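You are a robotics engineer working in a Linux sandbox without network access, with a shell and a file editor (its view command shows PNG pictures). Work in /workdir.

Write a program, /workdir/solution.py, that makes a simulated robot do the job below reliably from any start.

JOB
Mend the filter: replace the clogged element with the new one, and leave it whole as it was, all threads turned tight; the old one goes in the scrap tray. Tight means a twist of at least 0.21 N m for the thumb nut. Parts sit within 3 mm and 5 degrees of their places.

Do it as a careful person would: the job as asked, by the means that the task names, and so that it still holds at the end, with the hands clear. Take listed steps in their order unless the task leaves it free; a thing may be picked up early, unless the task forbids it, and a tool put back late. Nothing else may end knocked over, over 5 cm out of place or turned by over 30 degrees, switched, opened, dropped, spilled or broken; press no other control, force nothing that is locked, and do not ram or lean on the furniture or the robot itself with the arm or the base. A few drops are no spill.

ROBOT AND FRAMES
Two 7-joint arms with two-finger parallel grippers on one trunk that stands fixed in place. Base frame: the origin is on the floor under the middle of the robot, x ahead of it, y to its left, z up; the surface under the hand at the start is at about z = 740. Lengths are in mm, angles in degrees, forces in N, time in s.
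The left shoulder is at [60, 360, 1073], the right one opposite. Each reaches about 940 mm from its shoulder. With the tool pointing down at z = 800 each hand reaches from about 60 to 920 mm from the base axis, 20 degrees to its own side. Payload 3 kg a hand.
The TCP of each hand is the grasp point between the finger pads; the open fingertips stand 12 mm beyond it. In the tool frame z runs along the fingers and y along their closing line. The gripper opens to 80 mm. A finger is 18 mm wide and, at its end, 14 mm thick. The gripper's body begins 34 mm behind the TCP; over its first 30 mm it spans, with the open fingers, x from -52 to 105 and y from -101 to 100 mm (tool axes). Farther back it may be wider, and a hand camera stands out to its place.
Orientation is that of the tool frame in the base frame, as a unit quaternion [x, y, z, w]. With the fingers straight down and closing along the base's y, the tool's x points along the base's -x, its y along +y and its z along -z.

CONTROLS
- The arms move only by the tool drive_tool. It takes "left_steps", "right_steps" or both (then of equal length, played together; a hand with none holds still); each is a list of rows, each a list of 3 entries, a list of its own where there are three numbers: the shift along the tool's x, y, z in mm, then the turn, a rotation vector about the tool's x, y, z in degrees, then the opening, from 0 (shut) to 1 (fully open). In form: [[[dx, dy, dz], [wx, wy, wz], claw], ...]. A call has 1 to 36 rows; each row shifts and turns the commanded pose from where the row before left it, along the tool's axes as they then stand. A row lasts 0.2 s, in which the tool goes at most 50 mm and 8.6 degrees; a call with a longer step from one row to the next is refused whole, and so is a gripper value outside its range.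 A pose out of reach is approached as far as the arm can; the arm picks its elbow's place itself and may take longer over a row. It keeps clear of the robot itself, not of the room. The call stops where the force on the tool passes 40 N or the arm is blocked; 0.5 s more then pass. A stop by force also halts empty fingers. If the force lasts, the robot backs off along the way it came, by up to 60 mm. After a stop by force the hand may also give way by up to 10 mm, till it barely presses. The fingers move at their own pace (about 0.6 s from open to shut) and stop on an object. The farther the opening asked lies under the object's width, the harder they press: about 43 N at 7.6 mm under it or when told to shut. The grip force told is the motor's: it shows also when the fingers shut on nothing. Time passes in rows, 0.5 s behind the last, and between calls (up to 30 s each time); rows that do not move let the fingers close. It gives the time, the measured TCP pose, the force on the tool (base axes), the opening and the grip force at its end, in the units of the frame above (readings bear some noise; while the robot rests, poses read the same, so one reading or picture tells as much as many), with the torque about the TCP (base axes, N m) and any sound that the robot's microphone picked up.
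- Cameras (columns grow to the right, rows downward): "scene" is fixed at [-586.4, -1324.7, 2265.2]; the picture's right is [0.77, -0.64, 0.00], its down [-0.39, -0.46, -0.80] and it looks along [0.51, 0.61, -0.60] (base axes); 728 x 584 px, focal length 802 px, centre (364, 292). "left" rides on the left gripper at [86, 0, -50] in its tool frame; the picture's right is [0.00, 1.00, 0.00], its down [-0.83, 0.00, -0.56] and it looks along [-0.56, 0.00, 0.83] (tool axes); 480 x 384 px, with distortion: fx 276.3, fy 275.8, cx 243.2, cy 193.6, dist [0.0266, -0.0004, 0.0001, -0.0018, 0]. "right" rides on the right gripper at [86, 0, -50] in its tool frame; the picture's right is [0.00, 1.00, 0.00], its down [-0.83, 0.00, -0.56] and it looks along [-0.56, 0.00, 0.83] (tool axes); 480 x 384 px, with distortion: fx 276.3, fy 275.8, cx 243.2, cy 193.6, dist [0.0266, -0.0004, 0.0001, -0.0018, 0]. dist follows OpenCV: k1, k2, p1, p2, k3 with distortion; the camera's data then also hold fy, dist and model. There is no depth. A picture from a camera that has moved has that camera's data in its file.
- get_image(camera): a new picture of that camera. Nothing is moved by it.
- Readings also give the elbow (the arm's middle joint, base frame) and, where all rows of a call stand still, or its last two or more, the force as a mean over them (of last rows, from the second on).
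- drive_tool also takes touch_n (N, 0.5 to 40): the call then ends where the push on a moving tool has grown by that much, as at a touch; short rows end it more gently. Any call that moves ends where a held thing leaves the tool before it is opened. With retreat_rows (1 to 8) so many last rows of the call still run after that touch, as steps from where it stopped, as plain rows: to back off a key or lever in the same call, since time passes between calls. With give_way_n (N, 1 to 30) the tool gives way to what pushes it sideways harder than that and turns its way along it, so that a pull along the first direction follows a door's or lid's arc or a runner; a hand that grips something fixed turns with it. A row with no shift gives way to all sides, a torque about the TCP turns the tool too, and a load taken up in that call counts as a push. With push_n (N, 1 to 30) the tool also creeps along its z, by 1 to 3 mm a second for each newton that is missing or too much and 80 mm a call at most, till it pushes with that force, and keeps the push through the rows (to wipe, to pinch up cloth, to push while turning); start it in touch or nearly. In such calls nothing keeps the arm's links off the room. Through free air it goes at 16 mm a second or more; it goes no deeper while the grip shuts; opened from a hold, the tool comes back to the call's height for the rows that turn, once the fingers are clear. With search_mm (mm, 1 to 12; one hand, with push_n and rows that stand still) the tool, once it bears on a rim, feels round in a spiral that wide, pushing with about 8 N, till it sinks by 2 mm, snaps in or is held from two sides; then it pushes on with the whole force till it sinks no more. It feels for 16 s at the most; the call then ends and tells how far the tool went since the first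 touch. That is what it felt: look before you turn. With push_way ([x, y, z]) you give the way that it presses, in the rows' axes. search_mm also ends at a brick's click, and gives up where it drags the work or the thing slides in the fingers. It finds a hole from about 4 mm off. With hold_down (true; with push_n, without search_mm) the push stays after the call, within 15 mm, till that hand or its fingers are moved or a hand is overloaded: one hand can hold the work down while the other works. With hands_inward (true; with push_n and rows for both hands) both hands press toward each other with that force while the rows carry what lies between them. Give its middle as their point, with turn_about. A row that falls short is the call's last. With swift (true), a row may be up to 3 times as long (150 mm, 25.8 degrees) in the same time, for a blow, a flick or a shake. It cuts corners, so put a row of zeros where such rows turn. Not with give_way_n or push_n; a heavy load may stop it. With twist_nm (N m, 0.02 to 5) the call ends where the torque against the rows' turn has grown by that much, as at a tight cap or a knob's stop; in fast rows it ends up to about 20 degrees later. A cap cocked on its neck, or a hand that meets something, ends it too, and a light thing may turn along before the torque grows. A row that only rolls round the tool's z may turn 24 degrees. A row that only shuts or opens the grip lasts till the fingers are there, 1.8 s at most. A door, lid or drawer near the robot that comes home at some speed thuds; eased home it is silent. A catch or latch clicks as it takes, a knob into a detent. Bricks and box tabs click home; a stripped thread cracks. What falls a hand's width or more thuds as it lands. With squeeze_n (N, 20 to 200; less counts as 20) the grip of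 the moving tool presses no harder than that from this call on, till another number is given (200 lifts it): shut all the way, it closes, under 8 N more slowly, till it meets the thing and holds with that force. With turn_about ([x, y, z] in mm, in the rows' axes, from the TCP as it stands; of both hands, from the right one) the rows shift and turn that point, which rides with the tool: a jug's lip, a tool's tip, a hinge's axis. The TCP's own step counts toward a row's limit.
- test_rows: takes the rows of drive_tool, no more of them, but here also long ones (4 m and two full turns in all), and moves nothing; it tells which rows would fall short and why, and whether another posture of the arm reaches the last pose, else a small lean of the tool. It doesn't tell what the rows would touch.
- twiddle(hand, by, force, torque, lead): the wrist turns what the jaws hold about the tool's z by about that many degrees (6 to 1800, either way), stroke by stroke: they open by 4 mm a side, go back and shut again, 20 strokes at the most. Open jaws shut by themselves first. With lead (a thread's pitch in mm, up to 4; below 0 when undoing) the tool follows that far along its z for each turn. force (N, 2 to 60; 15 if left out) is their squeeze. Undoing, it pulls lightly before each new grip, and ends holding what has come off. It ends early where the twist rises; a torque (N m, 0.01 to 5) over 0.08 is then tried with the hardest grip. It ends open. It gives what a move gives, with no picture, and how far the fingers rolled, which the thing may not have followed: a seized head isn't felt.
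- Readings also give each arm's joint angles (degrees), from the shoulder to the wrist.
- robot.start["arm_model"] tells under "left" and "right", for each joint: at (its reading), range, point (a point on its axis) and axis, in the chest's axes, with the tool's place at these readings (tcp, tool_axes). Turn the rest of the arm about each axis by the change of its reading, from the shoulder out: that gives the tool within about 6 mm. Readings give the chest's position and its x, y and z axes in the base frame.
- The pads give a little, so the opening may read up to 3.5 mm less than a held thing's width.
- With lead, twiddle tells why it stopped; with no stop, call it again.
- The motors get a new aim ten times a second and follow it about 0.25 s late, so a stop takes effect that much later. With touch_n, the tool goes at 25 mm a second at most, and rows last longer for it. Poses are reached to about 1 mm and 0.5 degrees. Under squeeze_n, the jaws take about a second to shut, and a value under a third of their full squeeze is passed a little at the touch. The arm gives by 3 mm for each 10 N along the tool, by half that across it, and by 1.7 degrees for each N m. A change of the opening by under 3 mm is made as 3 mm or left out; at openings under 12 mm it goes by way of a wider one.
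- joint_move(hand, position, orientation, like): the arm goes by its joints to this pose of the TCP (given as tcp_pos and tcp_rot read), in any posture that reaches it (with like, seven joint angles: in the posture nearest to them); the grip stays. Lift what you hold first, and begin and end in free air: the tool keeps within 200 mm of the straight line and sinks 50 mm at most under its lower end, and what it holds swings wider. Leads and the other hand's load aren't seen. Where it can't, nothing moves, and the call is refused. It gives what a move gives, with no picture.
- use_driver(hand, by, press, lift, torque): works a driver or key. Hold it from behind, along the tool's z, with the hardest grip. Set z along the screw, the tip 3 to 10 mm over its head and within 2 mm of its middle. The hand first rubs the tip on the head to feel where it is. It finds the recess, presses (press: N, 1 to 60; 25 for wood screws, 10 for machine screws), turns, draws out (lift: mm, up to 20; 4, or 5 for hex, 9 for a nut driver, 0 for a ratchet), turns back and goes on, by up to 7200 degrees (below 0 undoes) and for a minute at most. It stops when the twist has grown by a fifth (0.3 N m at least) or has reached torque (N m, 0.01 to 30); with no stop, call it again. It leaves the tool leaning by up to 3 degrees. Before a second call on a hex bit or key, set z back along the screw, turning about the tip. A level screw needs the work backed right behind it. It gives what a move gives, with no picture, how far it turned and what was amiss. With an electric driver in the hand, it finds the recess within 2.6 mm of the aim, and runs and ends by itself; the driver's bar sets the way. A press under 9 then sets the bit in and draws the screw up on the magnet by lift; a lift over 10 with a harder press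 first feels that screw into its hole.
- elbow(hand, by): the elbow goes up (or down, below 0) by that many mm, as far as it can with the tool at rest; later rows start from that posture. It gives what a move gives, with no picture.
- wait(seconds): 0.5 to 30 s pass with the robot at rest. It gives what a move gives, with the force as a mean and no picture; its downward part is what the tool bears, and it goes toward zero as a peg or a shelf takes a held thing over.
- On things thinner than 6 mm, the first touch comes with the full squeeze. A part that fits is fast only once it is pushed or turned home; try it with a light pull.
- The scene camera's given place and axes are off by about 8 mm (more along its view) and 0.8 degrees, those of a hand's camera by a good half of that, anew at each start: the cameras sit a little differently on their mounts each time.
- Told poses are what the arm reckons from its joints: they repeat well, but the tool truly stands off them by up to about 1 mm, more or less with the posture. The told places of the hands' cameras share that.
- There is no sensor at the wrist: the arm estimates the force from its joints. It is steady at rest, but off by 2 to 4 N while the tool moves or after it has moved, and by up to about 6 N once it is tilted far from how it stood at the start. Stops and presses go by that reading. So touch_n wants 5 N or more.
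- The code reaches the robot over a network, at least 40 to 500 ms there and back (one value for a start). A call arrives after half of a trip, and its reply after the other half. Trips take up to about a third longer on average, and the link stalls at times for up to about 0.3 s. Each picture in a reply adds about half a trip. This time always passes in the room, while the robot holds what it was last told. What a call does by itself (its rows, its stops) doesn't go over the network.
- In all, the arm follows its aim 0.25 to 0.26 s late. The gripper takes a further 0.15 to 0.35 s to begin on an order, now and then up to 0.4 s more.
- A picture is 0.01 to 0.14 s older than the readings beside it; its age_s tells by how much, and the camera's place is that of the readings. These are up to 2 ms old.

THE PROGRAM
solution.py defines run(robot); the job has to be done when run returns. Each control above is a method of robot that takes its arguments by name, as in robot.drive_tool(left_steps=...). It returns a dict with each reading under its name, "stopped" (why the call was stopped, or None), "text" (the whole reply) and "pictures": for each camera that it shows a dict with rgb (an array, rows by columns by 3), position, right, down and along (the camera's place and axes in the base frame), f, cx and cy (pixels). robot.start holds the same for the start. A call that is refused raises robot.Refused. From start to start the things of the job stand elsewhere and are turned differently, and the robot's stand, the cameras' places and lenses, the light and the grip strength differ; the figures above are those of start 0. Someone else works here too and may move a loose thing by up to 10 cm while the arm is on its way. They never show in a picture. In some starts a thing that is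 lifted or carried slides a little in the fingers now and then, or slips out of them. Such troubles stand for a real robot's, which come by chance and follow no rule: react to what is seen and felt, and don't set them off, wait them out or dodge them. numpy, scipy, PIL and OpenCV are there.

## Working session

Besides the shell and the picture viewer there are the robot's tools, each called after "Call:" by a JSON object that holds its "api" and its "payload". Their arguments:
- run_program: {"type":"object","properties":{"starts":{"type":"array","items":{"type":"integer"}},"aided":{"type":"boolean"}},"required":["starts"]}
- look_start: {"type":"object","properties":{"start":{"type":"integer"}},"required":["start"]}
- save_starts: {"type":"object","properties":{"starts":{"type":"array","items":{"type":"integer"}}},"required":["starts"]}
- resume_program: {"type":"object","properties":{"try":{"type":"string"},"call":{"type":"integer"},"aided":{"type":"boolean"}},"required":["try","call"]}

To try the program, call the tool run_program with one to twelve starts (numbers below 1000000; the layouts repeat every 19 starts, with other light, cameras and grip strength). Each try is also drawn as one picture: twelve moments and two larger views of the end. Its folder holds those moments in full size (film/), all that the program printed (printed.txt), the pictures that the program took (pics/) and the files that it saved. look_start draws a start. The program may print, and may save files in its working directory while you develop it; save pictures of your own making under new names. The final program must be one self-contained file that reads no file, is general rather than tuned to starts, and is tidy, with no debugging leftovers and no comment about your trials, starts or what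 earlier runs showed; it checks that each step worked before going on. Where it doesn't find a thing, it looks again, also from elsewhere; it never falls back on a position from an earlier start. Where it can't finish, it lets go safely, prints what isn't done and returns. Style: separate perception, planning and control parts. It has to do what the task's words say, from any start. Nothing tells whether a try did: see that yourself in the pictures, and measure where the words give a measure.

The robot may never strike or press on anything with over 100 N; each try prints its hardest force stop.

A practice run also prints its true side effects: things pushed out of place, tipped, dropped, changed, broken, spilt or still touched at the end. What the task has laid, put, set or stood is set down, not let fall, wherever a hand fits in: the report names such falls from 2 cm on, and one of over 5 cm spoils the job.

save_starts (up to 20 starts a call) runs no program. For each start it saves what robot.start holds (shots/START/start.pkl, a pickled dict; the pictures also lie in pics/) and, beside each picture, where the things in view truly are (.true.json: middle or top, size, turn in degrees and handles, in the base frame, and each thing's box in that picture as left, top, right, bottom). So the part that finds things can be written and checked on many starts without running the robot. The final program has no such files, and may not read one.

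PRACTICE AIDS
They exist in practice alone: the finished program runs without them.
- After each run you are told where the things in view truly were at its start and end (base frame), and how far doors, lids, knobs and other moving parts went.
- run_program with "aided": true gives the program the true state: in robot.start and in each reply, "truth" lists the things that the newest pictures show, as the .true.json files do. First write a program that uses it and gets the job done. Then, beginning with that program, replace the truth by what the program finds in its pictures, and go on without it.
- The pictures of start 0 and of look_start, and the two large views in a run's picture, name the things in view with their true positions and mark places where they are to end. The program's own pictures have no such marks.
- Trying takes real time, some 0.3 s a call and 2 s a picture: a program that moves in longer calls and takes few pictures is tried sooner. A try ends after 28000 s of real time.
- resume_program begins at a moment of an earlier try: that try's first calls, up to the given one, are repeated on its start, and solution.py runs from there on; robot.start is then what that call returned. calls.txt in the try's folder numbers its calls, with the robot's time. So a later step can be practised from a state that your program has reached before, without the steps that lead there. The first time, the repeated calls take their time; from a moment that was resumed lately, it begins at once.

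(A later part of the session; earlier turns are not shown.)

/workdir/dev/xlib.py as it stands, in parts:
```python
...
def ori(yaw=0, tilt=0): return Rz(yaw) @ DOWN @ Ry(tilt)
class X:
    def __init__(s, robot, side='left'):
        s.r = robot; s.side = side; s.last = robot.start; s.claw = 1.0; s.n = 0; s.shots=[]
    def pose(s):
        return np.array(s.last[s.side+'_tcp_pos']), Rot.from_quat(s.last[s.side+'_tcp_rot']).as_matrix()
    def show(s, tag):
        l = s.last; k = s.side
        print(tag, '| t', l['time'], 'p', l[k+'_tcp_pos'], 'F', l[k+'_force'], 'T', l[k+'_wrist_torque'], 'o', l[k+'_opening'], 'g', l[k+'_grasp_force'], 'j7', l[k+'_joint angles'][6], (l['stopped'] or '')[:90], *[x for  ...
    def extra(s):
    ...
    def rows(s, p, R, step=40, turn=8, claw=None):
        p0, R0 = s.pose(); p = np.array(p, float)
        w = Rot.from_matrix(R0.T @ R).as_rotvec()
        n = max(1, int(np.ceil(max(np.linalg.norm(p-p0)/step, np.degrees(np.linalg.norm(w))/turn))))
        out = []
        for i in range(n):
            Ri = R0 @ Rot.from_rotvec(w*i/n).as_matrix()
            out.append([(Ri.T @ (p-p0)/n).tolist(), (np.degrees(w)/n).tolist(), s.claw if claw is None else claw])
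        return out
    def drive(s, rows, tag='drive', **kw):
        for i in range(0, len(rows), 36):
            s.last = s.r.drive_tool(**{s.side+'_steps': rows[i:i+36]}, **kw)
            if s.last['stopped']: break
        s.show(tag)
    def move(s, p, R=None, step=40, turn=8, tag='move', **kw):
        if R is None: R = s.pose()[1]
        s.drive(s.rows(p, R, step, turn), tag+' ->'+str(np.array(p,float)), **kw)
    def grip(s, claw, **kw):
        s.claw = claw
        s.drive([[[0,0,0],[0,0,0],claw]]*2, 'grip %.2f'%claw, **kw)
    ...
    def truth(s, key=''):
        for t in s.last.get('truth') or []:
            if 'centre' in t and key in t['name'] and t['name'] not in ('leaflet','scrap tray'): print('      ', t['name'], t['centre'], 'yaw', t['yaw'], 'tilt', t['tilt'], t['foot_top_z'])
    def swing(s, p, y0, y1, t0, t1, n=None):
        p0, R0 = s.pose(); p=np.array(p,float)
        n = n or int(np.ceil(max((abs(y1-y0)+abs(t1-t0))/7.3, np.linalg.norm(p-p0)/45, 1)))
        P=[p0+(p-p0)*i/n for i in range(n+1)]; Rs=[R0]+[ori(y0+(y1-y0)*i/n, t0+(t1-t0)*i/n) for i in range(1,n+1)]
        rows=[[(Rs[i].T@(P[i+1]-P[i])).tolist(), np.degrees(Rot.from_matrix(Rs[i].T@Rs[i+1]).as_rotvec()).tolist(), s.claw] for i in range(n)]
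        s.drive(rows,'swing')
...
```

```bash
cd /workdir; cut -c1-210 runs/011_start10/log.txt; tail -2 runs/011_start10/calls.txt
```

```text
move ->[ 330. -680. 1230.] | t 2.6 p [329.7, -681.3, 1229.5] F [0.0, 0.6, -3.3] T [0.06, 0.33, -0.27] o 79.9 g 0.1 j7 9.5  right joints allow a turn about the tool's z of: [120.0, -270.0]
swing | t 9.5 p [459.1, 0.0, 1000.9] F [1.6, 2.1, -0.3] T [-0.11, 0.33, -0.21] o 79.9 g 0.0 j7 -177.3 
move ->[460.   0. 945.] | t 10.6 p [460.3, -0.3, 945.6] F [0.0, 0.2, 0.2] T [-0.12, 0.05, -0.23] o 79.9 g 0.0 j7 -175.6 
  settle ->[460.   0. 945.] | t 11.5 p [460.5, 0.0, 944.9] F [-1.0, 0.7, 0.2] T [-0.13, -0.11, -0.2] o 79.9 g 0.0 j7 -175.6 
  settle ->[460.   0. 945.] | t 12.3 p [459.5, -0.1, 944.0] F [0.4, 1.2, 1.1] T [-0.19, 0.05, -0.14] o 79.9 g 0.0 j7 -175.5 
  settle ->[460.   0. 945.] | t 13.2 p [460.5, 0.1, 945.5] F [0.3, 0.5, -0.3] T [0.02, 0.06, -0.15] o 79.9 g 0.1 j7 -175.6 
  settle ->[460.   0. 945.] | t 14.1 p [459.4, 0.2, 945.5] F [-0.2, 0.4, -0.8] T [0.0, 0.12, -0.16] o 79.9 g 0.2 j7 -175.6 
  settle ->[460.   0. 945.] | t 14.9 p [459.5, 0.3, 944.3] F [0.7, 0.0, -1.3] T [-0.02, 0.18, -0.17] o 79.9 g 0.1 j7 -175.9 
move ->[460.3   0.  945.3] | t 16.1 p [460.7, 0.5, 945.5] F [0.6, -0.4, -1.4] T [0.01, 0.23, -0.14] o 79.9 g 0.1 j7 -176.1 
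move ->[460.3   0.  945.3] | t 16.9 p [460.8, -0.9, 945.3] F [1.4, 0.4, -0.6] T [-0.07, 0.32, -0.16] o 79.9 g 0.1 j7 -175.5 
zero | t 17.8 p [460.8, -0.9, 945.4] F [1.3, 0.4, -0.6] T [-0.06, 0.33, -0.16] o 79.9 g 0.0 j7 -175.5 
zero | t 18.7 p [460.8, -0.9, 945.4] F [1.3, 0.4, -0.6] T [-0.08, 0.31, -0.16] o 79.9 g 0.0 j7 -175.5 
x+.3 | t 19.5 p [460.8, -0.9, 945.4] F [1.3, 0.4, -0.6] T [-0.07, 0.31, -0.16] o 79.9 g 0.1 j7 -175.5 
x+.3 | t 20.4 p [460.8, -0.9, 945.4] F [1.4, 0.4, -0.6] T [-0.07, 0.33, -0.15] o 79.9 g 0.1 j7 -175.5 
x+.3 | t 21.3 p [460.8, -0.9, 945.4] F [1.3, 0.4, -0.6] T [-0.06, 0.31, -0.17] o 79.9 g 0.0 j7 -175.5 
x+.3 | t 22.2 p [460.8, -1.7, 945.3] F [-0.2, 1.1, -1.5] T [-0.15, 0.23, -0.15] o 79.9 g 0.0 j7 -175.4 
move ->[460.   0. 924.] | t 23.4 p [460.6, 0.6, 923.5] F [0.2, 1.2, 0.6] T [-0.17, 0.14, -0.13] o 43.9 g 0.0 j7 -174.9 
  settle ->[460.   0. 924.] | t 24.3 p [459.5, 0.2, 924.0] F [1.2, 1.0, 1.1] T [-0.09, 0.25, -0.13] o 43.9 g 0.1 j7 -174.8 
  settle ->[460.   0. 924.] | t 25.2 p [460.8, 0.3, 923.8] F [0.1, 0.3, 0.8] T [0.0, 0.15, -0.1] o 43.9 g 0.1 j7 -175.4 
turn | t 28.6 p [459.9, -0.3, 924.5] F [-1.6, 0.3, 0.0] T [0.08, 0.34, -0.09] o 30.2 g 35.3 j7 84.2 
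       thumb nut [460.0, 0.0, 919.0] yaw 175.0 tilt 0 [911.0, 927.0]
back | t 31.9 p [460.3, -0.2, 925.5] F [1.1, 0.2, 0.7] T [0.13, 0.26, -0.04] o 41.2 g 0.0 j7 -176.0 
turn | t 35.6 p [459.8, -0.1, 926.0] F [-2.1, 1.7, -0.9] T [0.12, 0.28, -0.2] o 30.6 g 35.4 j7 84.3 
       thumb nut [460.0, 0.0, 920.0] yaw 79.0 tilt 0 [912.0, 928.0]
back | t 39.0 p [460.2, -0.9, 926.6] F [0.1, 0.2, -0.7] T [0.11, 0.17, -0.2] o 41.6 g 0.0 j7 -175.4 
turn | t 42.5 p [459.4, -0.7, 927.6] F [-2.3, 0.4, -0.4] T [0.14, 0.3, -0.16] o 30.8 g 35.1 j7 84.5 
       thumb nut [460.0, 0.0, 921.0] yaw -17.0 tilt 0 [913.0, 929.0]
back | t 45.8 p [460.2, -0.2, 927.5] F [1.5, 1.0, -0.9] T [-0.06, 0.28, 0.1] o 41.8 g 0.0 j7 -175.6 
turn | t 49.2 p [459.7, -0.1, 928.4] F [-1.6, 1.9, -0.7] T [0.19, 0.37, -0.15] o 30.4 g 35.6 j7 84.0 
       thumb nut [460.0, 0.0, 921.0] yaw -113.0 tilt 0 [913.0, 929.0]
back | t 52.5 p [460.4, -1.2, 929.1] F [0.9, 0.5, 0.6] T [0.13, 0.34, -0.16] o 41.6 g 0.0 j7 -176.0 
turn | t 55.8 p [459.9, -0.1, 929.4] F [-3.8, 1.0, 0.7] T [0.06, 0.05, -0.2] o 30.1 g 35.5 j7 84.8 
       thumb nut [460.0, 0.0, 922.0] yaw 151.0 tilt 0 [914.0, 930.0]
back | t 59.0 p [460.3, -0.4, 930.3] F [0.2, -0.9, -0.9] T [0.1, 0.12, -0.19] o 41.9 g 0.0 j7 -176.3 
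turn | t 62.5 p [459.7, -0.3, 930.8] F [-3.1, 1.0, 0.1] T [0.2, 0.19, -0.32] o 30.1 g 34.0 j7 85.2 
       thumb nut [460.0, 0.0, 923.0] yaw 56.0 tilt 0 [915.0, 931.0]
back | t 65.8 p [459.8, 0.1, 930.8] F [1.2, 1.0, 0.1] T [-0.06, 0.21, -0.21] o 41.9 g 0.1 j7 -175.3 
turn | t 69.3 p [460.0, -0.2, 931.8] F [-3.0, 1.0, 0.3] T [-0.01, 0.28, -0.07] o 30.4 g 34.7 j7 85.0 
       thumb nut [460.0, 0.0, 924.0] yaw -40.0 tilt 0 [916.0, 932.0]
pull | t 70.5 p [460.0, -0.2, 931.8] F [-0.3, 1.2, -0.1] T [-0.05, 0.26, -0.09] o 30.4 g 35.1 j7 84.9 stopped in row 3 (left hand): the force on the tool changed by as much as was asked; the c
       thumb nut [460.0, 0.0, 924.0] yaw -40.0 tilt 0 [916.0, 932.0]
back | t 73.8 p [460.3, -0.7, 931.6] F [-0.2, -0.1, -1.1] T [-0.06, 0.03, -0.01] o 41.4 g 0.1 j7 -174.8 
turn | t 77.3 p [459.7, -0.2, 932.6] F [-1.7, 0.8, -0.2] T [0.2, 0.26, -0.15] o 30.6 g 35.1 j7 85.0 
       thumb nut [460.0, 0.0, 924.0] yaw -136.0 tilt 0 [916.0, 932.0]
pull | t 78.7 p [459.7, -0.2, 932.6] F [0.0, 0.7, -0.9] T [0.2, 0.27, -0.14] o 30.6 g 35.1 j7 84.9 stopped in row 3 (left hand): the force on the tool changed by as much as was asked; the c
       thumb nut [460.0, 0.0, 924.0] yaw -136.0 tilt 0 [916.0, 932.0]
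back | t 81.9 p [460.5, 0.1, 932.7] F [0.8, 0.2, -0.3] T [0.09, 0.27, -0.24] o 41.6 g 0.0 j7 -174.7 
turn | t 85.4 p [459.8, -0.5, 933.4] F [1.0, 1.1, 0.7] T [0.07, 0.44, -0.1] o 30.4 g 35.0 j7 86.1 
       thumb nut [460.0, 0.0, 925.0] yaw 128.0 tilt 1 [917.0, 933.0]
pull | t 86.9 p [460.6, -0.3, 940.0] F [1.4, -0.1, -0.5] T [0.18, 0.46, -0.12] o 30.4 g 35.0 j7 85.9 
       thumb nut [461.0, 0.0, 932.0] yaw 128.0 tilt 1 [923.0, 940.0]
[44.0, 8.6, -1.9, 128.8, -0.1, 42.3, 85.9]
40 86.9 s drive_tool
41 87.1 s get_image
```

```bash
cd /workdir; python3 - <<'E'
s=open('dev/xlib.py').read()
s=s.replace("        p0, R0 = s.pose(); p = np.array(p, float)","        p0, R0 = s.cmd; p = np.array(p, float)").replace("        p0, R0 = s.pose(); p=np.array(p,float)","        p0, R0 = s.cmd; p=np.array(p,float)")
s=s.replace("s.n = 0;","s.cmd=s.pose() if side+'_tcp_pos' in robot.start else None;")
s=s.replace("""            if s.last['stopped']: break
""","""            if s.last['stopped']: break
        p,R=s.cmd
        for d,w,_ in rows: p=p+R@np.array(d); R=R@Rot.from_rotvec(np.radians(w)).as_matrix()
        s.cmd=(p,R)
        if s.last['stopped'] or 'push_n' in kw or 'give_way_n' in kw or np.linalg.norm(p-s.pose()[0])>4: s.cmd=s.pose()
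""").replace("if R is None: R = s.pose()[1]","if R is None: R = s.cmd[1]")
s=s.replace("(l['stopped'] or '')[:90]","(l['stopped'] or '').replace('(left hand): the force on the tool changed by as much as was asked; the commanded pose now lies on the row\\'s line, as far along as the tool got','TOUCH')[:200]")
open('dev/xlib.py','w').write(s)
E
cat > dev/x9.py <<'E'
def run(robot):
    x = X(robot); x.claw=0
    F = np.array([460.,0.,0])
    up = lambda z, dx=0, dy=0: F+np.array([dx,dy,z])
    R=ori(40); Z=[[0,0,0],[0,0,0],0]
    for off in (0,1,2,3.5):
        x.move(up(945,off),R); x.move(up(928,off),R,step=2,touch_n=5); x.truth('nut')
        if off>1.5:
            x.drive([Z]*3,'search',push_n=8,search_mm=6); x.truth('nut')
        x.move(up(945,off),R,step=4,touch_n=8); x.truth('nut')
    x.move(up(945),R); x.move(up(928),R,step=2,touch_n=5); x.truth('nut')
    S=264
    for k in range(12):
        x.claw=0
        if k<2: x.drive([Z]+[[[0,0,0],[0,0,24],0]]*(S//24),'turnpush',push_n=5,twist_nm=0.25)
        else: x.drive([Z]+[[[0,0,24/360],[0,0,24],0]]*(S//24),'turn',twist_nm=0.2)
        x.truth('nut')
        if x.last['stopped']: break
        if k<2: x.drive([[[0,0,-1.5],[0,0,0],0]]*4,'pull',touch_n=6); x.truth('nut')
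        x.drive([[[0,0,0],[0,0,0],0.52]]+[[[0,0,0],[0,0,-24],0.52]]*(S//24),'back')
        x.claw=0.52; x.move(up(931-0.73*(k+1)),R)
    x.last=robot.wait(seconds=1); x.show('wait')
    for tq in (0.2,0.3,0.4,0.6,0.8,1.2):
        x.grip(0.52); x.drive([[[0,0,0],[0,0,-15],0.52]]*2,'back'); x.grip(0)
        x.drive([[[0,0,0],[0,0,1.5],0]]*30,'tight %.1f'%tq,twist_nm=tq); x.truth('nut')
        x.last=robot.wait(seconds=1); x.show('wait')
E
cat dev/xlib.py dev/x9.py > solution.py
```

```text
(no output)
```

Call:
{"api": "resume_program", "payload": {"try": "runs/011_start10", "call": 40, "aided": true}}

```text
start 10: the program ran to its end; ended at 228 s after 56 calls; force stops 0; side effects: vf nut is still touched; picture: runs/012_start10/film.png
truly, at the start (base frame, mm): new element middle [345.0, 157.0, 785.0], turned -159.0 degrees; element retainer middle [460.0, 0.0, 877.0], turned -90.0 degrees; filter cover middle [460.0, 0.0, 850.0], turned -90.0 degrees; thumb nut middle [460.0, 0.0, 918.0], turned -90.0 degrees; clogged element middle [460.0, 0.0, 832.0], turned -90.0 degrees; scrap tray top [450.0, -160.0, 754.0], turned -90.0 degrees
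truly, at the end (base frame, mm): new element middle [345.0, 157.0, 785.0], turned -159.0 degrees; element retainer middle [460.0, 0.0, 877.0], turned -90.0 degrees; filter cover middle [460.0, 0.0, 850.0], turned -90.0 degrees; thumb nut middle [460.0, 0.0, 922.0], turned -91.0 degrees; clogged element middle [460.0, 0.0, 832.0], turned -90.0 degrees; scrap tray top [450.0, -160.0, 754.0], turned -90.0 degrees; scrap tray middle [450.0, -160.0, 767.0], turned -90.0 degrees; leaflet middle [763.0, 39.0, 883.0], turned -97.0 degrees
```

```bash
cd /workdir; cut -c1-330 runs/012_start10/log.txt | grep -v -E "^(back|grip 0.52|move ->.* o 41)" | sed 's/ | t [0-9.]*//; s/thumb nut//; s/   */ /g'
```

```text
move ->[460. 0. 945.] p [459.4, 0.2, 945.2] F [1.8, 0.4, -1.6] T [0.09, 0.44, -0.15] o 30.4 g 34.5 j7 81.5 
move ->[460. 0. 928.] p [459.8, -0.1, 933.1] F [1.3, 1.0, 0.9] T [-0.08, 0.35, -0.01] o 30.4 g 35.0 j7 81.4 stopped in row 8 TOUCH
 [460.0, 0.0, 924.0] yaw 124.0 tilt 0 [916.0, 932.0]
move ->[460. 0. 945.] p [459.8, 0.0, 933.3] F [0.0, 0.0, 0.4] T [0.1, 0.26, 0.03] o 30.4 g 34.8 j7 81.5 stopped in row 2 TOUCH
 [460.0, 0.0, 925.0] yaw 124.0 tilt 0 [917.0, 933.0]
move ->[461. 0. 945.] p [461.7, 0.1, 945.6] F [0.7, -0.1, -0.6] T [0.12, 0.15, -0.12] o 30.4 g 35.0 j7 81.4 
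move ->[461. 0. 928.] p [461.5, 0.5, 936.6] F [0.4, 1.3, 1.6] T [-0.03, 0.11, -0.12] o 30.4 g 35.0 j7 81.3 stopped in row 6 TOUCH
 [462.0, 1.0, 928.0] yaw 124.0 tilt 0 [920.0, 936.0]
move ->[461. 0. 945.] p [460.9, -0.6, 944.8] F [1.5, 0.8, -0.9] T [0.06, 0.35, -0.36] o 30.4 g 34.7 j7 82.0 
 [461.0, 0.0, 936.0] yaw 124.0 tilt 1 [928.0, 944.0]
move ->[462. 0. 945.] p [462.0, -0.3, 944.6] F [1.2, 0.0, -0.6] T [0.12, 0.29, -0.33] o 30.4 g 34.8 j7 81.9 
move ->[462. 0. 928.] p [461.7, 0.3, 936.5] F [1.4, 0.7, 0.6] T [0.0, 0.33, -0.31] o 30.4 g 35.0 j7 81.9 stopped in row 6 TOUCH
 [462.0, 0.0, 928.0] yaw 124.0 tilt 0 [920.0, 936.0]
search p [459.4, -0.3, 933.3] F [2.2, 0.2, 0.8] T [-0.06, 0.28, -0.2] o 30.2 g 34.8 j7 82.1 stopped in row 3 (left hand): it sank and bears again, or is held from two sides; the commanded pose is now the measured one the left tool went since the first touch: [-2.3, -0.3, -3.3]
 [460.0, 0.0, 924.0] yaw 122.0 tilt 0 [916.0, 932.0]
move ->[462. 0. 945.] p [459.5, -0.1, 933.5] F [0.2, 0.0, 0.7] T [0.08, 0.22, -0.16] o 30.2 g 34.6 j7 82.1 stopped in row 3 TOUCH
 [460.0, 0.0, 925.0] yaw 121.0 tilt 0 [917.0, 933.0]
move ->[463.5 0. 945. ] p [463.1, 0.1, 945.0] F [0.6, 0.2, -0.4] T [0.0, 0.29, -0.11] o 30.2 g 35.0 j7 81.7 
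move ->[463.5 0. 928. ] p [463.4, -0.1, 937.0] F [1.5, -0.5, 0.5] T [0.17, 0.3, -0.15] o 30.2 g 35.7 j7 81.7 stopped in row 7 TOUCH
 [464.0, 1.0, 928.0] yaw 121.0 tilt 1 [920.0, 936.0]
search p [459.4, -0.4, 933.5] F [0.9, -1.1, 0.0] T [0.17, 0.19, -0.19] o 30.2 g 34.6 j7 82.0 stopped in row 3 (left hand): it sank and bears again, or is held from two sides; the commanded pose is now the measured one the left tool went since the first touch: [-4.0, -0.3, -3.3]
 [460.0, 0.0, 924.0] yaw 121.0 tilt 0 [916.0, 932.0]
move ->[463.5 0. 945. ] p [459.5, -0.5, 933.4] F [0.5, 1.1, 1.6] T [0.24, 0.33, -0.13] o 30.1 g 34.6 j7 82.1 stopped in row 3 TOUCH
 [460.0, 0.0, 924.0] yaw 120.0 tilt 0 [916.0, 932.0]
move ->[460. 0. 945.] p [459.5, -0.6, 934.6] F [7.4, -9.3, -23.3] T [0.19, 0.23, -0.16] o 30.1 g 34.8 j7 82.0 
move ->[460. 0. 928.] p [459.6, -0.6, 934.6] F [1.9, -4.9, -8.9] T [0.3, 0.45, -0.15] o 29.9 g 35.4 j7 81.9 
 [460.0, 0.0, 924.0] yaw 118.0 tilt 0 [916.0, 932.0]
turnpush p [460.9, -0.5, 933.7] F [-0.1, -1.3, 7.9] T [-0.03, 0.46, -0.33] o 29.9 g 34.8 j7 -177.6 
 [460.0, 0.0, 924.0] yaw -146.0 tilt 0 [916.0, 932.0]
pull p [460.9, -0.5, 933.7] F [1.9, -3.2, 0.8] T [-0.1, 0.37, -0.3] o 29.9 g 35.6 j7 -177.5 stopped in row 4 TOUCH
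 [460.0, 0.0, 924.0] yaw -146.0 tilt 0 [916.0, 932.0]
turnpush p [460.0, 0.3, 929.7] F [0.3, 0.2, 5.4] T [-0.04, 0.48, -0.26] o 30.4 g 35.0 j7 -176.1 
 [460.0, 0.0, 923.0] yaw -51.0 tilt 0 [915.0, 931.0]
pull p [460.0, 0.3, 929.7] F [1.6, -1.3, -0.9] T [-0.06, 0.39, -0.22] o 30.4 g 35.0 j7 -176.2 stopped in row 4 TOUCH
 [460.0, 0.0, 923.0] yaw -51.0 tilt 0 [915.0, 931.0]
turn p [460.0, -0.0, 929.4] F [1.1, 0.3, -0.2] T [-0.02, 0.26, -0.12] o 30.8 g 34.8 j7 -64.7 stopped in row 8 (left hand): the torque grew by the amount asked; the commanded pose is now the measured one
 [460.0, 0.0, 923.0] yaw 158.0 tilt 0 [915.0, 931.0]
wait p [460.0, -0.0, 929.4] F [0.9, 0.8, -0.4] T [-0.01, 0.27, -0.11] o 30.8 g 35.2 j7 -64.8 
grip 0.00 p [460.2, 0.1, 929.3] F [1.5, 0.1, 0.0] T [0.0, 0.32, -0.21] o 30.8 g 35.3 j7 -35.5 
tight 0.2 p [460.1, 0.1, 929.3] F [0.4, 0.7, -0.1] T [0.09, 0.23, 0.01] o 30.8 g 34.8 j7 -58.4 stopped in row 17 (left hand): the torque grew by the amount asked; the commanded pose is now the measured one
 [460.0, 0.0, 923.0] yaw 134.0 tilt 0 [915.0, 931.0]
wait p [460.1, 0.1, 929.3] F [0.4, 0.6, -0.1] T [0.09, 0.22, 0.01] o 30.8 g 34.5 j7 -58.4 
grip 0.00 p [460.2, 0.3, 929.3] F [-1.0, -0.2, 0.9] T [0.07, 0.05, -0.14] o 30.8 g 35.1 j7 -29.1 
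tight 0.3 p [460.2, 0.3, 929.1] F [-0.6, -0.2, 0.7] T [0.03, 0.0, -0.13] o 30.8 g 34.8 j7 -73.0 
 [460.0, 0.0, 922.0] yaw 90.0 tilt 0 [914.0, 930.0]
wait p [460.2, 0.3, 929.1] F [-0.8, -0.4, 0.6] T [0.03, -0.01, -0.14] o 30.8 g 34.7 j7 -73.0 
grip 0.00 p [460.1, -0.0, 929.1] F [2.3, 0.3, 0.8] T [0.01, 0.5, -0.28] o 30.8 g 34.6 j7 -43.5 
tight 0.4 p [459.9, 0.1, 929.0] F [0.2, 1.2, -0.3] T [-0.15, 0.14, -0.27] o 30.8 g 35.2 j7 -87.6 
 [460.0, 0.0, 922.0] yaw 44.0 tilt 0 [914.0, 930.0]
wait p [459.9, 0.1, 929.0] F [0.1, 1.1, -0.5] T [-0.14, 0.15, -0.27] o 30.8 g 34.9 j7 -87.6 
grip 0.00 p [460.0, -0.0, 928.9] F [1.4, 0.7, 0.6] T [0.0, 0.31, 0.05] o 30.8 g 35.8 j7 -58.4 
tight 0.6 p [460.0, -0.1, 928.9] F [2.8, 0.3, 0.5] T [0.05, 0.31, -0.05] o 30.8 g 35.0 j7 -102.4 
 [460.0, 0.0, 922.0] yaw -1.0 tilt 0 [914.0, 930.0]
wait p [460.0, 0.0, 928.9] F [2.7, 0.1, 0.5] T [0.06, 0.31, -0.06] o 30.8 g 34.6 j7 -102.4 
grip 0.00 p [460.2, 0.1, 929.0] F [-0.7, 0.4, 0.4] T [0.0, 0.05, -0.15] o 30.8 g 34.6 j7 -73.2 
tight 0.8 p [460.2, 0.1, 928.9] F [1.0, -0.9, -1.1] T [0.03, 0.3, -0.18] o 30.8 g 34.6 j7 -116.9 
 [460.0, 0.0, 922.0] yaw -46.0 tilt 0 [914.0, 930.0]
wait p [460.2, 0.1, 928.9] F [0.9, -1.0, -1.2] T [0.03, 0.3, -0.18] o 30.8 g 34.7 j7 -116.9 
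grip 0.00 p [460.3, 0.3, 929.0] F [0.7, 1.0, 0.2] T [-0.14, 0.38, -0.11] o 30.8 g 34.9 j7 -87.4 
tight 1.2 p [460.3, 0.2, 928.9] F [0.5, -0.2, 0.6] T [0.06, 0.3, -0.05] o 30.8 g 34.4 j7 -131.4 
 [460.0, 0.0, 922.0] yaw -91.0 tilt 0 [914.0, 930.0]
wait p [460.3, 0.2, 928.9] F [0.4, -0.3, 0.5] T [0.07, 0.28, -0.06] o 30.8 g 34.2 j7 -131.4 
```

```bash
cd /workdir; ls; ls dev runs | head -80; cat dev/xlib.py
```

```text
dev
mont.py
pics
runs
shots
solution.py
start0
summ.py
dev:
t_cal.py
t_kin.py
x1.py
x2.py
x3.py
x4.py
x5.py
x6.py
x7.py
x8.py
x9.py
xlib.py

runs:
002_start1
003_start4
004_start4
005_start4
006_start4
007_start4
008_start4
009_start1
009_start10
009_start15
009_start2
009_start3
009_start4
009_start6
009_start9
010_start0
010_start12
010_start16
010_start17
010_start18
010_start4
010_start5
010_start8
011_start10
012_start10
import numpy as np, pickle, json, functools
print=functools.partial(print,file=open('log.txt','w'),flush=True)
from scipy.spatial.transform import Rotation as Rot
np.set_printoptions(precision=2, suppress=True, linewidth=160)
DOWN = np.diag([-1.0, 1.0, -1.0])
def Rz(a): return Rot.from_euler('z', a, degrees=True).as_matrix()
def Ry(a): return Rot.from_euler('y', a, degrees=True).as_matrix()
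def ori(yaw=0, tilt=0): return Rz(yaw) @ DOWN @ Ry(tilt)
class X:
    def __init__(s, robot, side='left'):
        s.r = robot; s.side = side; s.last = robot.start; s.claw = 1.0; s.cmd=s.pose() if side+'_tcp_pos' in robot.start else None; s.shots=[]
    def pose(s):
        return np.array(s.last[s.side+'_tcp_pos']), Rot.from_quat(s.last[s.side+'_tcp_rot']).as_matrix()
    def show(s, tag):
        l = s.last; k = s.side
        print(tag, '| t', l['time'], 'p', l[k+'_tcp_pos'], 'F', l[k+'_force'], 'T', l[k+'_wrist_torque'], 'o', l[k+'_opening'], 'g', l[k+'_grasp_force'], 'j7', l[k+'_joint angles'][6], (l['stopped'] or '').replace('(left hand): the force on the tool changed by as much as was asked; the commanded pose now lies on the row\'s line, as far along as the tool got','TOUCH')[:200], *[x for x in l['text'].split('\n') if not x.startswith(('left','right_','chest','time','stopped'))])
    def extra(s):
        print('   ', [x for x in s.last['text'].split('\n') if not x.startswith(('left','right_','chest','time','stopped'))])
    def rows(s, p, R, step=40, turn=8, claw=None):
        p0, R0 = s.cmd; p = np.array(p, float)
        w = Rot.from_matrix(R0.T @ R).as_rotvec()
        n = max(1, int(np.ceil(max(np.linalg.norm(p-p0)/step, np.degrees(np.linalg.norm(w))/turn))))
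        out = []
        for i in range(n):
            Ri = R0 @ Rot.from_rotvec(w*i/n).as_matrix()
            out.append([(Ri.T @ (p-p0)/n).tolist(), (np.degrees(w)/n).tolist(), s.claw if claw is None else claw])
        return out
    def drive(s, rows, tag='drive', **kw):
        for i in range(0, len(rows), 36):
            s.last = s.r.drive_tool(**{s.side+'_steps': rows[i:i+36]}, **kw)
            if s.last['stopped']: break
        p,R=s.cmd
        for d,w,_ in rows: p=p+R@np.array(d); R=R@Rot.from_rotvec(np.radians(w)).as_matrix()
        s.cmd=(p,R)
        if s.last['stopped'] or 'push_n' in kw or 'give_way_n' in kw or np.linalg.norm(p-s.pose()[0])>4: s.cmd=s.pose()
        s.show(tag)
    def move(s, p, R=None, step=40, turn=8, tag='move', **kw):
        if R is None: R = s.cmd[1]
        s.drive(s.rows(p, R, step, turn), tag+' ->'+str(np.array(p,float)), **kw)
    def grip(s, claw, **kw):
        s.claw = claw
        s.drive([[[0,0,0],[0,0,0],claw]]*2, 'grip %.2f'%claw, **kw)
    def pic(s, cam=None, tag=''):
        cam = cam or s.side
        g = s.r.get_image(camera=cam); s.last = dict(s.last, truth=g.get('truth'))
        d = dict(s.last); d.update(g); d['tag']=tag; d['cam']=cam
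        s.shots.append(d); pickle.dump(s.shots, open('shots.pkl','wb'))
        return d
    def truth(s, key=''):
        for t in s.last.get('truth') or []:
            if 'centre' in t and key in t['name'] and t['name'] not in ('leaflet','scrap tray'): print('      ', t['name'], t['centre'], 'yaw', t['yaw'], 'tilt', t['tilt'], t['foot_top_z'])
    def swing(s, p, y0, y1, t0, t1, n=None):
        p0, R0 = s.cmd; p=np.array(p,float)
        n = n or int(np.ceil(max((abs(y1-y0)+abs(t1-t0))/7.3, np.linalg.norm(p-p0)/45, 1)))
        P=[p0+(p-p0)*i/n for i in range(n+1)]; Rs=[R0]+[ori(y0+(y1-y0)*i/n, t0+(t1-t0)*i/n) for i in range(1,n+1)]
        rows=[[(Rs[i].T@(P[i+1]-P[i])).tolist(), np.degrees(Rot.from_matrix(Rs[i].T@Rs[i+1]).as_rotvec()).tolist(), s.claw] for i in range(n)]
        s.drive(rows,'swing')
    def settle(s,p,R,n=2):
        for i in range(n): s.move(p,R,tag='  settle')
```

```bash
cd /workdir; cat dev/t_kin.py; cat dev/t_cal.py; cat mont.py; cat dev/x9.py
```

```text
import pickle,numpy as np,glob
from scipy.spatial.transform import Rotation as Rot
np.set_printoptions(precision=1,suppress=True,linewidth=170)
def rot(a,t):
    K=np.array([[0,-a[2],a[1]],[a[2],0,-a[0]],[-a[1],a[0],0]]); return np.eye(3)+np.sin(t)*K+(1-np.cos(t))*K@K
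class K:
    def __init__(s,st,side='left'):
        m=st['arm_model'][side]; c=np.array(st['chest position'])
        s.at=np.array(m['at']); s.pt=np.array(m['point'])+c; s.ax=np.array(m['axis']); s.ax/=np.linalg.norm(s.ax,axis=1)[:,None]; s.tcp=np.array(m['tcp'])+c; s.R=np.array(m['tool_axes']).T; s.rng=np.array(m['range'])
    def fk(s,q):
        R=np.eye(3);t=np.zeros(3);P=[];A=[]
        for i in range(7):
            P.append(R@s.pt[i]+t);A.append(R@s.ax[i])
            r=rot(s.ax[i],np.radians(q[i]-s.at[i])); t=t+R@(s.pt[i]-r@s.pt[i]); R=R@r
        return R@s.tcp+t,R@s.R,np.array(P),np.array(A)
    def follow(s,q,p1,R1,n=12,g=0,qn=None):
        p0,R0,_,_=s.fk(q); w=Rot.from_matrix(R1@R0.T).as_rotvec()
        for i in range(1,n+1):
            pt=p0+(p1-p0)*i/n; Rt=Rot.from_rotvec(w*i/n).as_matrix()@R0
            for it in range(3):
                p,R,P,A=s.fk(q); J=np.vstack([np.cross(A,p-P).T/300,A.T]); e=np.r_[(pt-p)/300,Rot.from_matrix(Rt@R.T).as_rotvec()]
                Ji=J.T@np.linalg.inv(J@J.T+1e-5*np.eye(6)); dq=np.degrees(Ji@e)
                if g: dq+=(np.eye(7)-Ji@J)@(qn-q)*g
                q=q+dq
        return q
if __name__=='__main__':
  for s in (4,17):
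    st=pickle.load(open(f'shots/{s}/start.pkl','rb')); k=K(st); sh=pickle.load(open(f'runs/010_start{s}/shots.pkl','rb'))
    q=np.array(st['left_joint angles'])
    for d in sh:
        p1=np.array(d['left_tcp_pos']);R1=Rot.from_quat(d['left_tcp_rot']).as_matrix(); qa=np.array(d['left_joint angles'])
        print(p1,qa,'pred',k.follow(q,p1,R1),'fkerr',k.fk(qa)[0]-p1); q=qa
import pickle,numpy as np,cv2
from scipy.spatial.transform import Rotation as Rot
from scipy.optimize import least_squares
from scipy import ndimage as ndi
np.set_printoptions(precision=2,suppress=True,linewidth=170)
def proj(pic,C,Rc,X):
    c=(np.atleast_2d(X)-C)@Rc; x=c[:,0]/c[:,2];y=c[:,1]/c[:,2]; k1,k2,p1,p2,k3=pic['dist']; r2=x*x+y*y; g=1+k1*r2+k2*r2**2
    return np.c_[pic['f']*(x*g+2*p1*x*y+p2*(r2+2*x*x))+pic['cx'],pic['fy']*(y*g+p1*(r2+2*y*y)+2*p2*x*y)+pic['cy']]
def cam(pic): return np.array(pic['position']),np.array([pic['right'],pic['down'],pic['along']]).T
def hole(pic,uv,rad):
    im=cv2.GaussianBlur(pic['rgb'].astype(np.float32),(0,0),0.8); b=im[...,2]-im[...,0]
    m=(b/(im.sum(2)+10)>0.12)
    lab,n=ndi.label(ndi.binary_fill_holes(m)&~m); best=None
    for i in range(1,n+1):
        yy,xx=np.nonzero(lab==i); d=np.hypot(xx.mean()-uv[0],yy.mean()-uv[1])
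        if len(xx)>0.3*rad*rad and d<rad*5 and (best is None or d<best[0]): best=(d,i)
    if best is None: return None
    h=lab==best[1]; r=ndi.binary_dilation(h,iterations=2); ring=ndi.binary_dilation(r,iterations=2)&~r
    w=np.clip((np.median(b[ring])-b)/(np.median(b[ring])-np.median(b[h])),0,1); w=np.clip((w-0.25)*2,0,1)*r
    yy,xx=np.mgrid[:384,:480]; return np.array([(w*xx).sum(),(w*yy).sum()])/w.sum(), np.sqrt(w.sum()/np.pi)
for s in (0,4,5,16,17,18):
    sh=pickle.load(open(f'runs/010_start{s}/shots.pkl','rb')); F=[t['centre'] for d in sh for t in d['truth'] if t['name']=='thumb nut'][0]; X0=np.array([F[0],F[1],926.])
    obs=[]
    for d in sh[3:]:
        pic=d['pictures']['left']; C,Rc=cam(pic); uv=proj(pic,C,Rc,X0)[0]; h=hole(pic,uv,3*276/np.linalg.norm(X0-C))
        if h: obs.append((pic,C,Rc,h[0]))
    R=Rot.from_quat(d['left_tcp_rot']).as_matrix()
    def res(v,obs):
        return np.r_[np.concatenate([(proj(pic,C+Rc@v[3:6],Rc@Rot.from_rotvec(np.radians(v[6:9])).as_matrix(),v[:3])[0]-uv)*np.linalg.norm(X0-C)/276 for pic,C,Rc,uv in obs])/0.25, v[3:6]/4, v[6:9]/0.5]
    print(s,'mount',R.T@(C-d['left_tcp_pos']),(R.T@Rc)[:,2],pic['f'],pic['cx'],pic['cy'])
    for o in (obs,[obs[i] for i in range(len(obs)) if i not in (5,8)]):
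        r=least_squares(res,np.r_[X0,np.zeros(6)],args=(o,)); cov=np.linalg.inv(r.jac.T@r.jac)
        print('  ',len(o),'X',r.x[:3]-X0,'dC',r.x[3:6],'dR',r.x[6:],'rms mm',(r.fun[:-6].std()*.25).round(2),'sd',np.sqrt(np.diag(cov)))
import sys,glob
from PIL import Image, ImageDraw
# usage: mont.py out cols scale files...
out,cols,sc=sys.argv[1],int(sys.argv[2]),float(sys.argv[3]); fs=sys.argv[4:]
w,h=int(480*sc),int(384*sc)
W=Image.new('RGB',(w*cols,h*((len(fs)+cols-1)//cols)))
for i,f in enumerate(fs):
    im=Image.open(f).convert('RGB').resize((w,h),Image.LANCZOS); ImageDraw.Draw(im).text((3,3),f.split('/')[-1],fill=(255,255,0))
    W.paste(im,((i%cols)*w,(i//cols)*h))
W.save(out)
def run(robot):
    x = X(robot); x.claw=0
    F = np.array([460.,0.,0])
    up = lambda z, dx=0, dy=0: F+np.array([dx,dy,z])
    R=ori(40); Z=[[0,0,0],[0,0,0],0]
    for off in (0,1,2,3.5):
        x.move(up(945,off),R); x.move(up(928,off),R,step=2,touch_n=5); x.truth('nut')
        if off>1.5:
            x.drive([Z]*3,'search',push_n=8,search_mm=6); x.truth('nut')
        x.move(up(945,off),R,step=4,touch_n=8); x.truth('nut')
    x.move(up(945),R); x.move(up(928),R,step=2,touch_n=5); x.truth('nut')
    S=264
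    for k in range(12):
        x.claw=0
        if k<2: x.drive([Z]+[[[0,0,0],[0,0,24],0]]*(S//24),'turnpush',push_n=5,twist_nm=0.25)
        else: x.drive([Z]+[[[0,0,24/360],[0,0,24],0]]*(S//24),'turn',twist_nm=0.2)
        x.truth('nut')
        if x.last['stopped']: break
        if k<2: x.drive([[[0,0,-1.5],[0,0,0],0]]*4,'pull',touch_n=6); x.truth('nut')
        x.drive([[[0,0,0],[0,0,0],0.52]]+[[[0,0,0],[0,0,-24],0.52]]*(S//24),'back')
        x.claw=0.52; x.move(up(931-0.73*(k+1)),R)
    x.last=robot.wait(seconds=1); x.show('wait')
    for tq in (0.2,0.3,0.4,0.6,0.8,1.2):
        x.grip(0.52); x.drive([[[0,0,0],[0,0,-15],0.52]]*2,'back'); x.grip(0)
        x.drive([[[0,0,0],[0,0,1.5],0]]*30,'tight %.1f'%tq,twist_nm=tq); x.truth('nut')
        x.last=robot.wait(seconds=1); x.show('wait')
```

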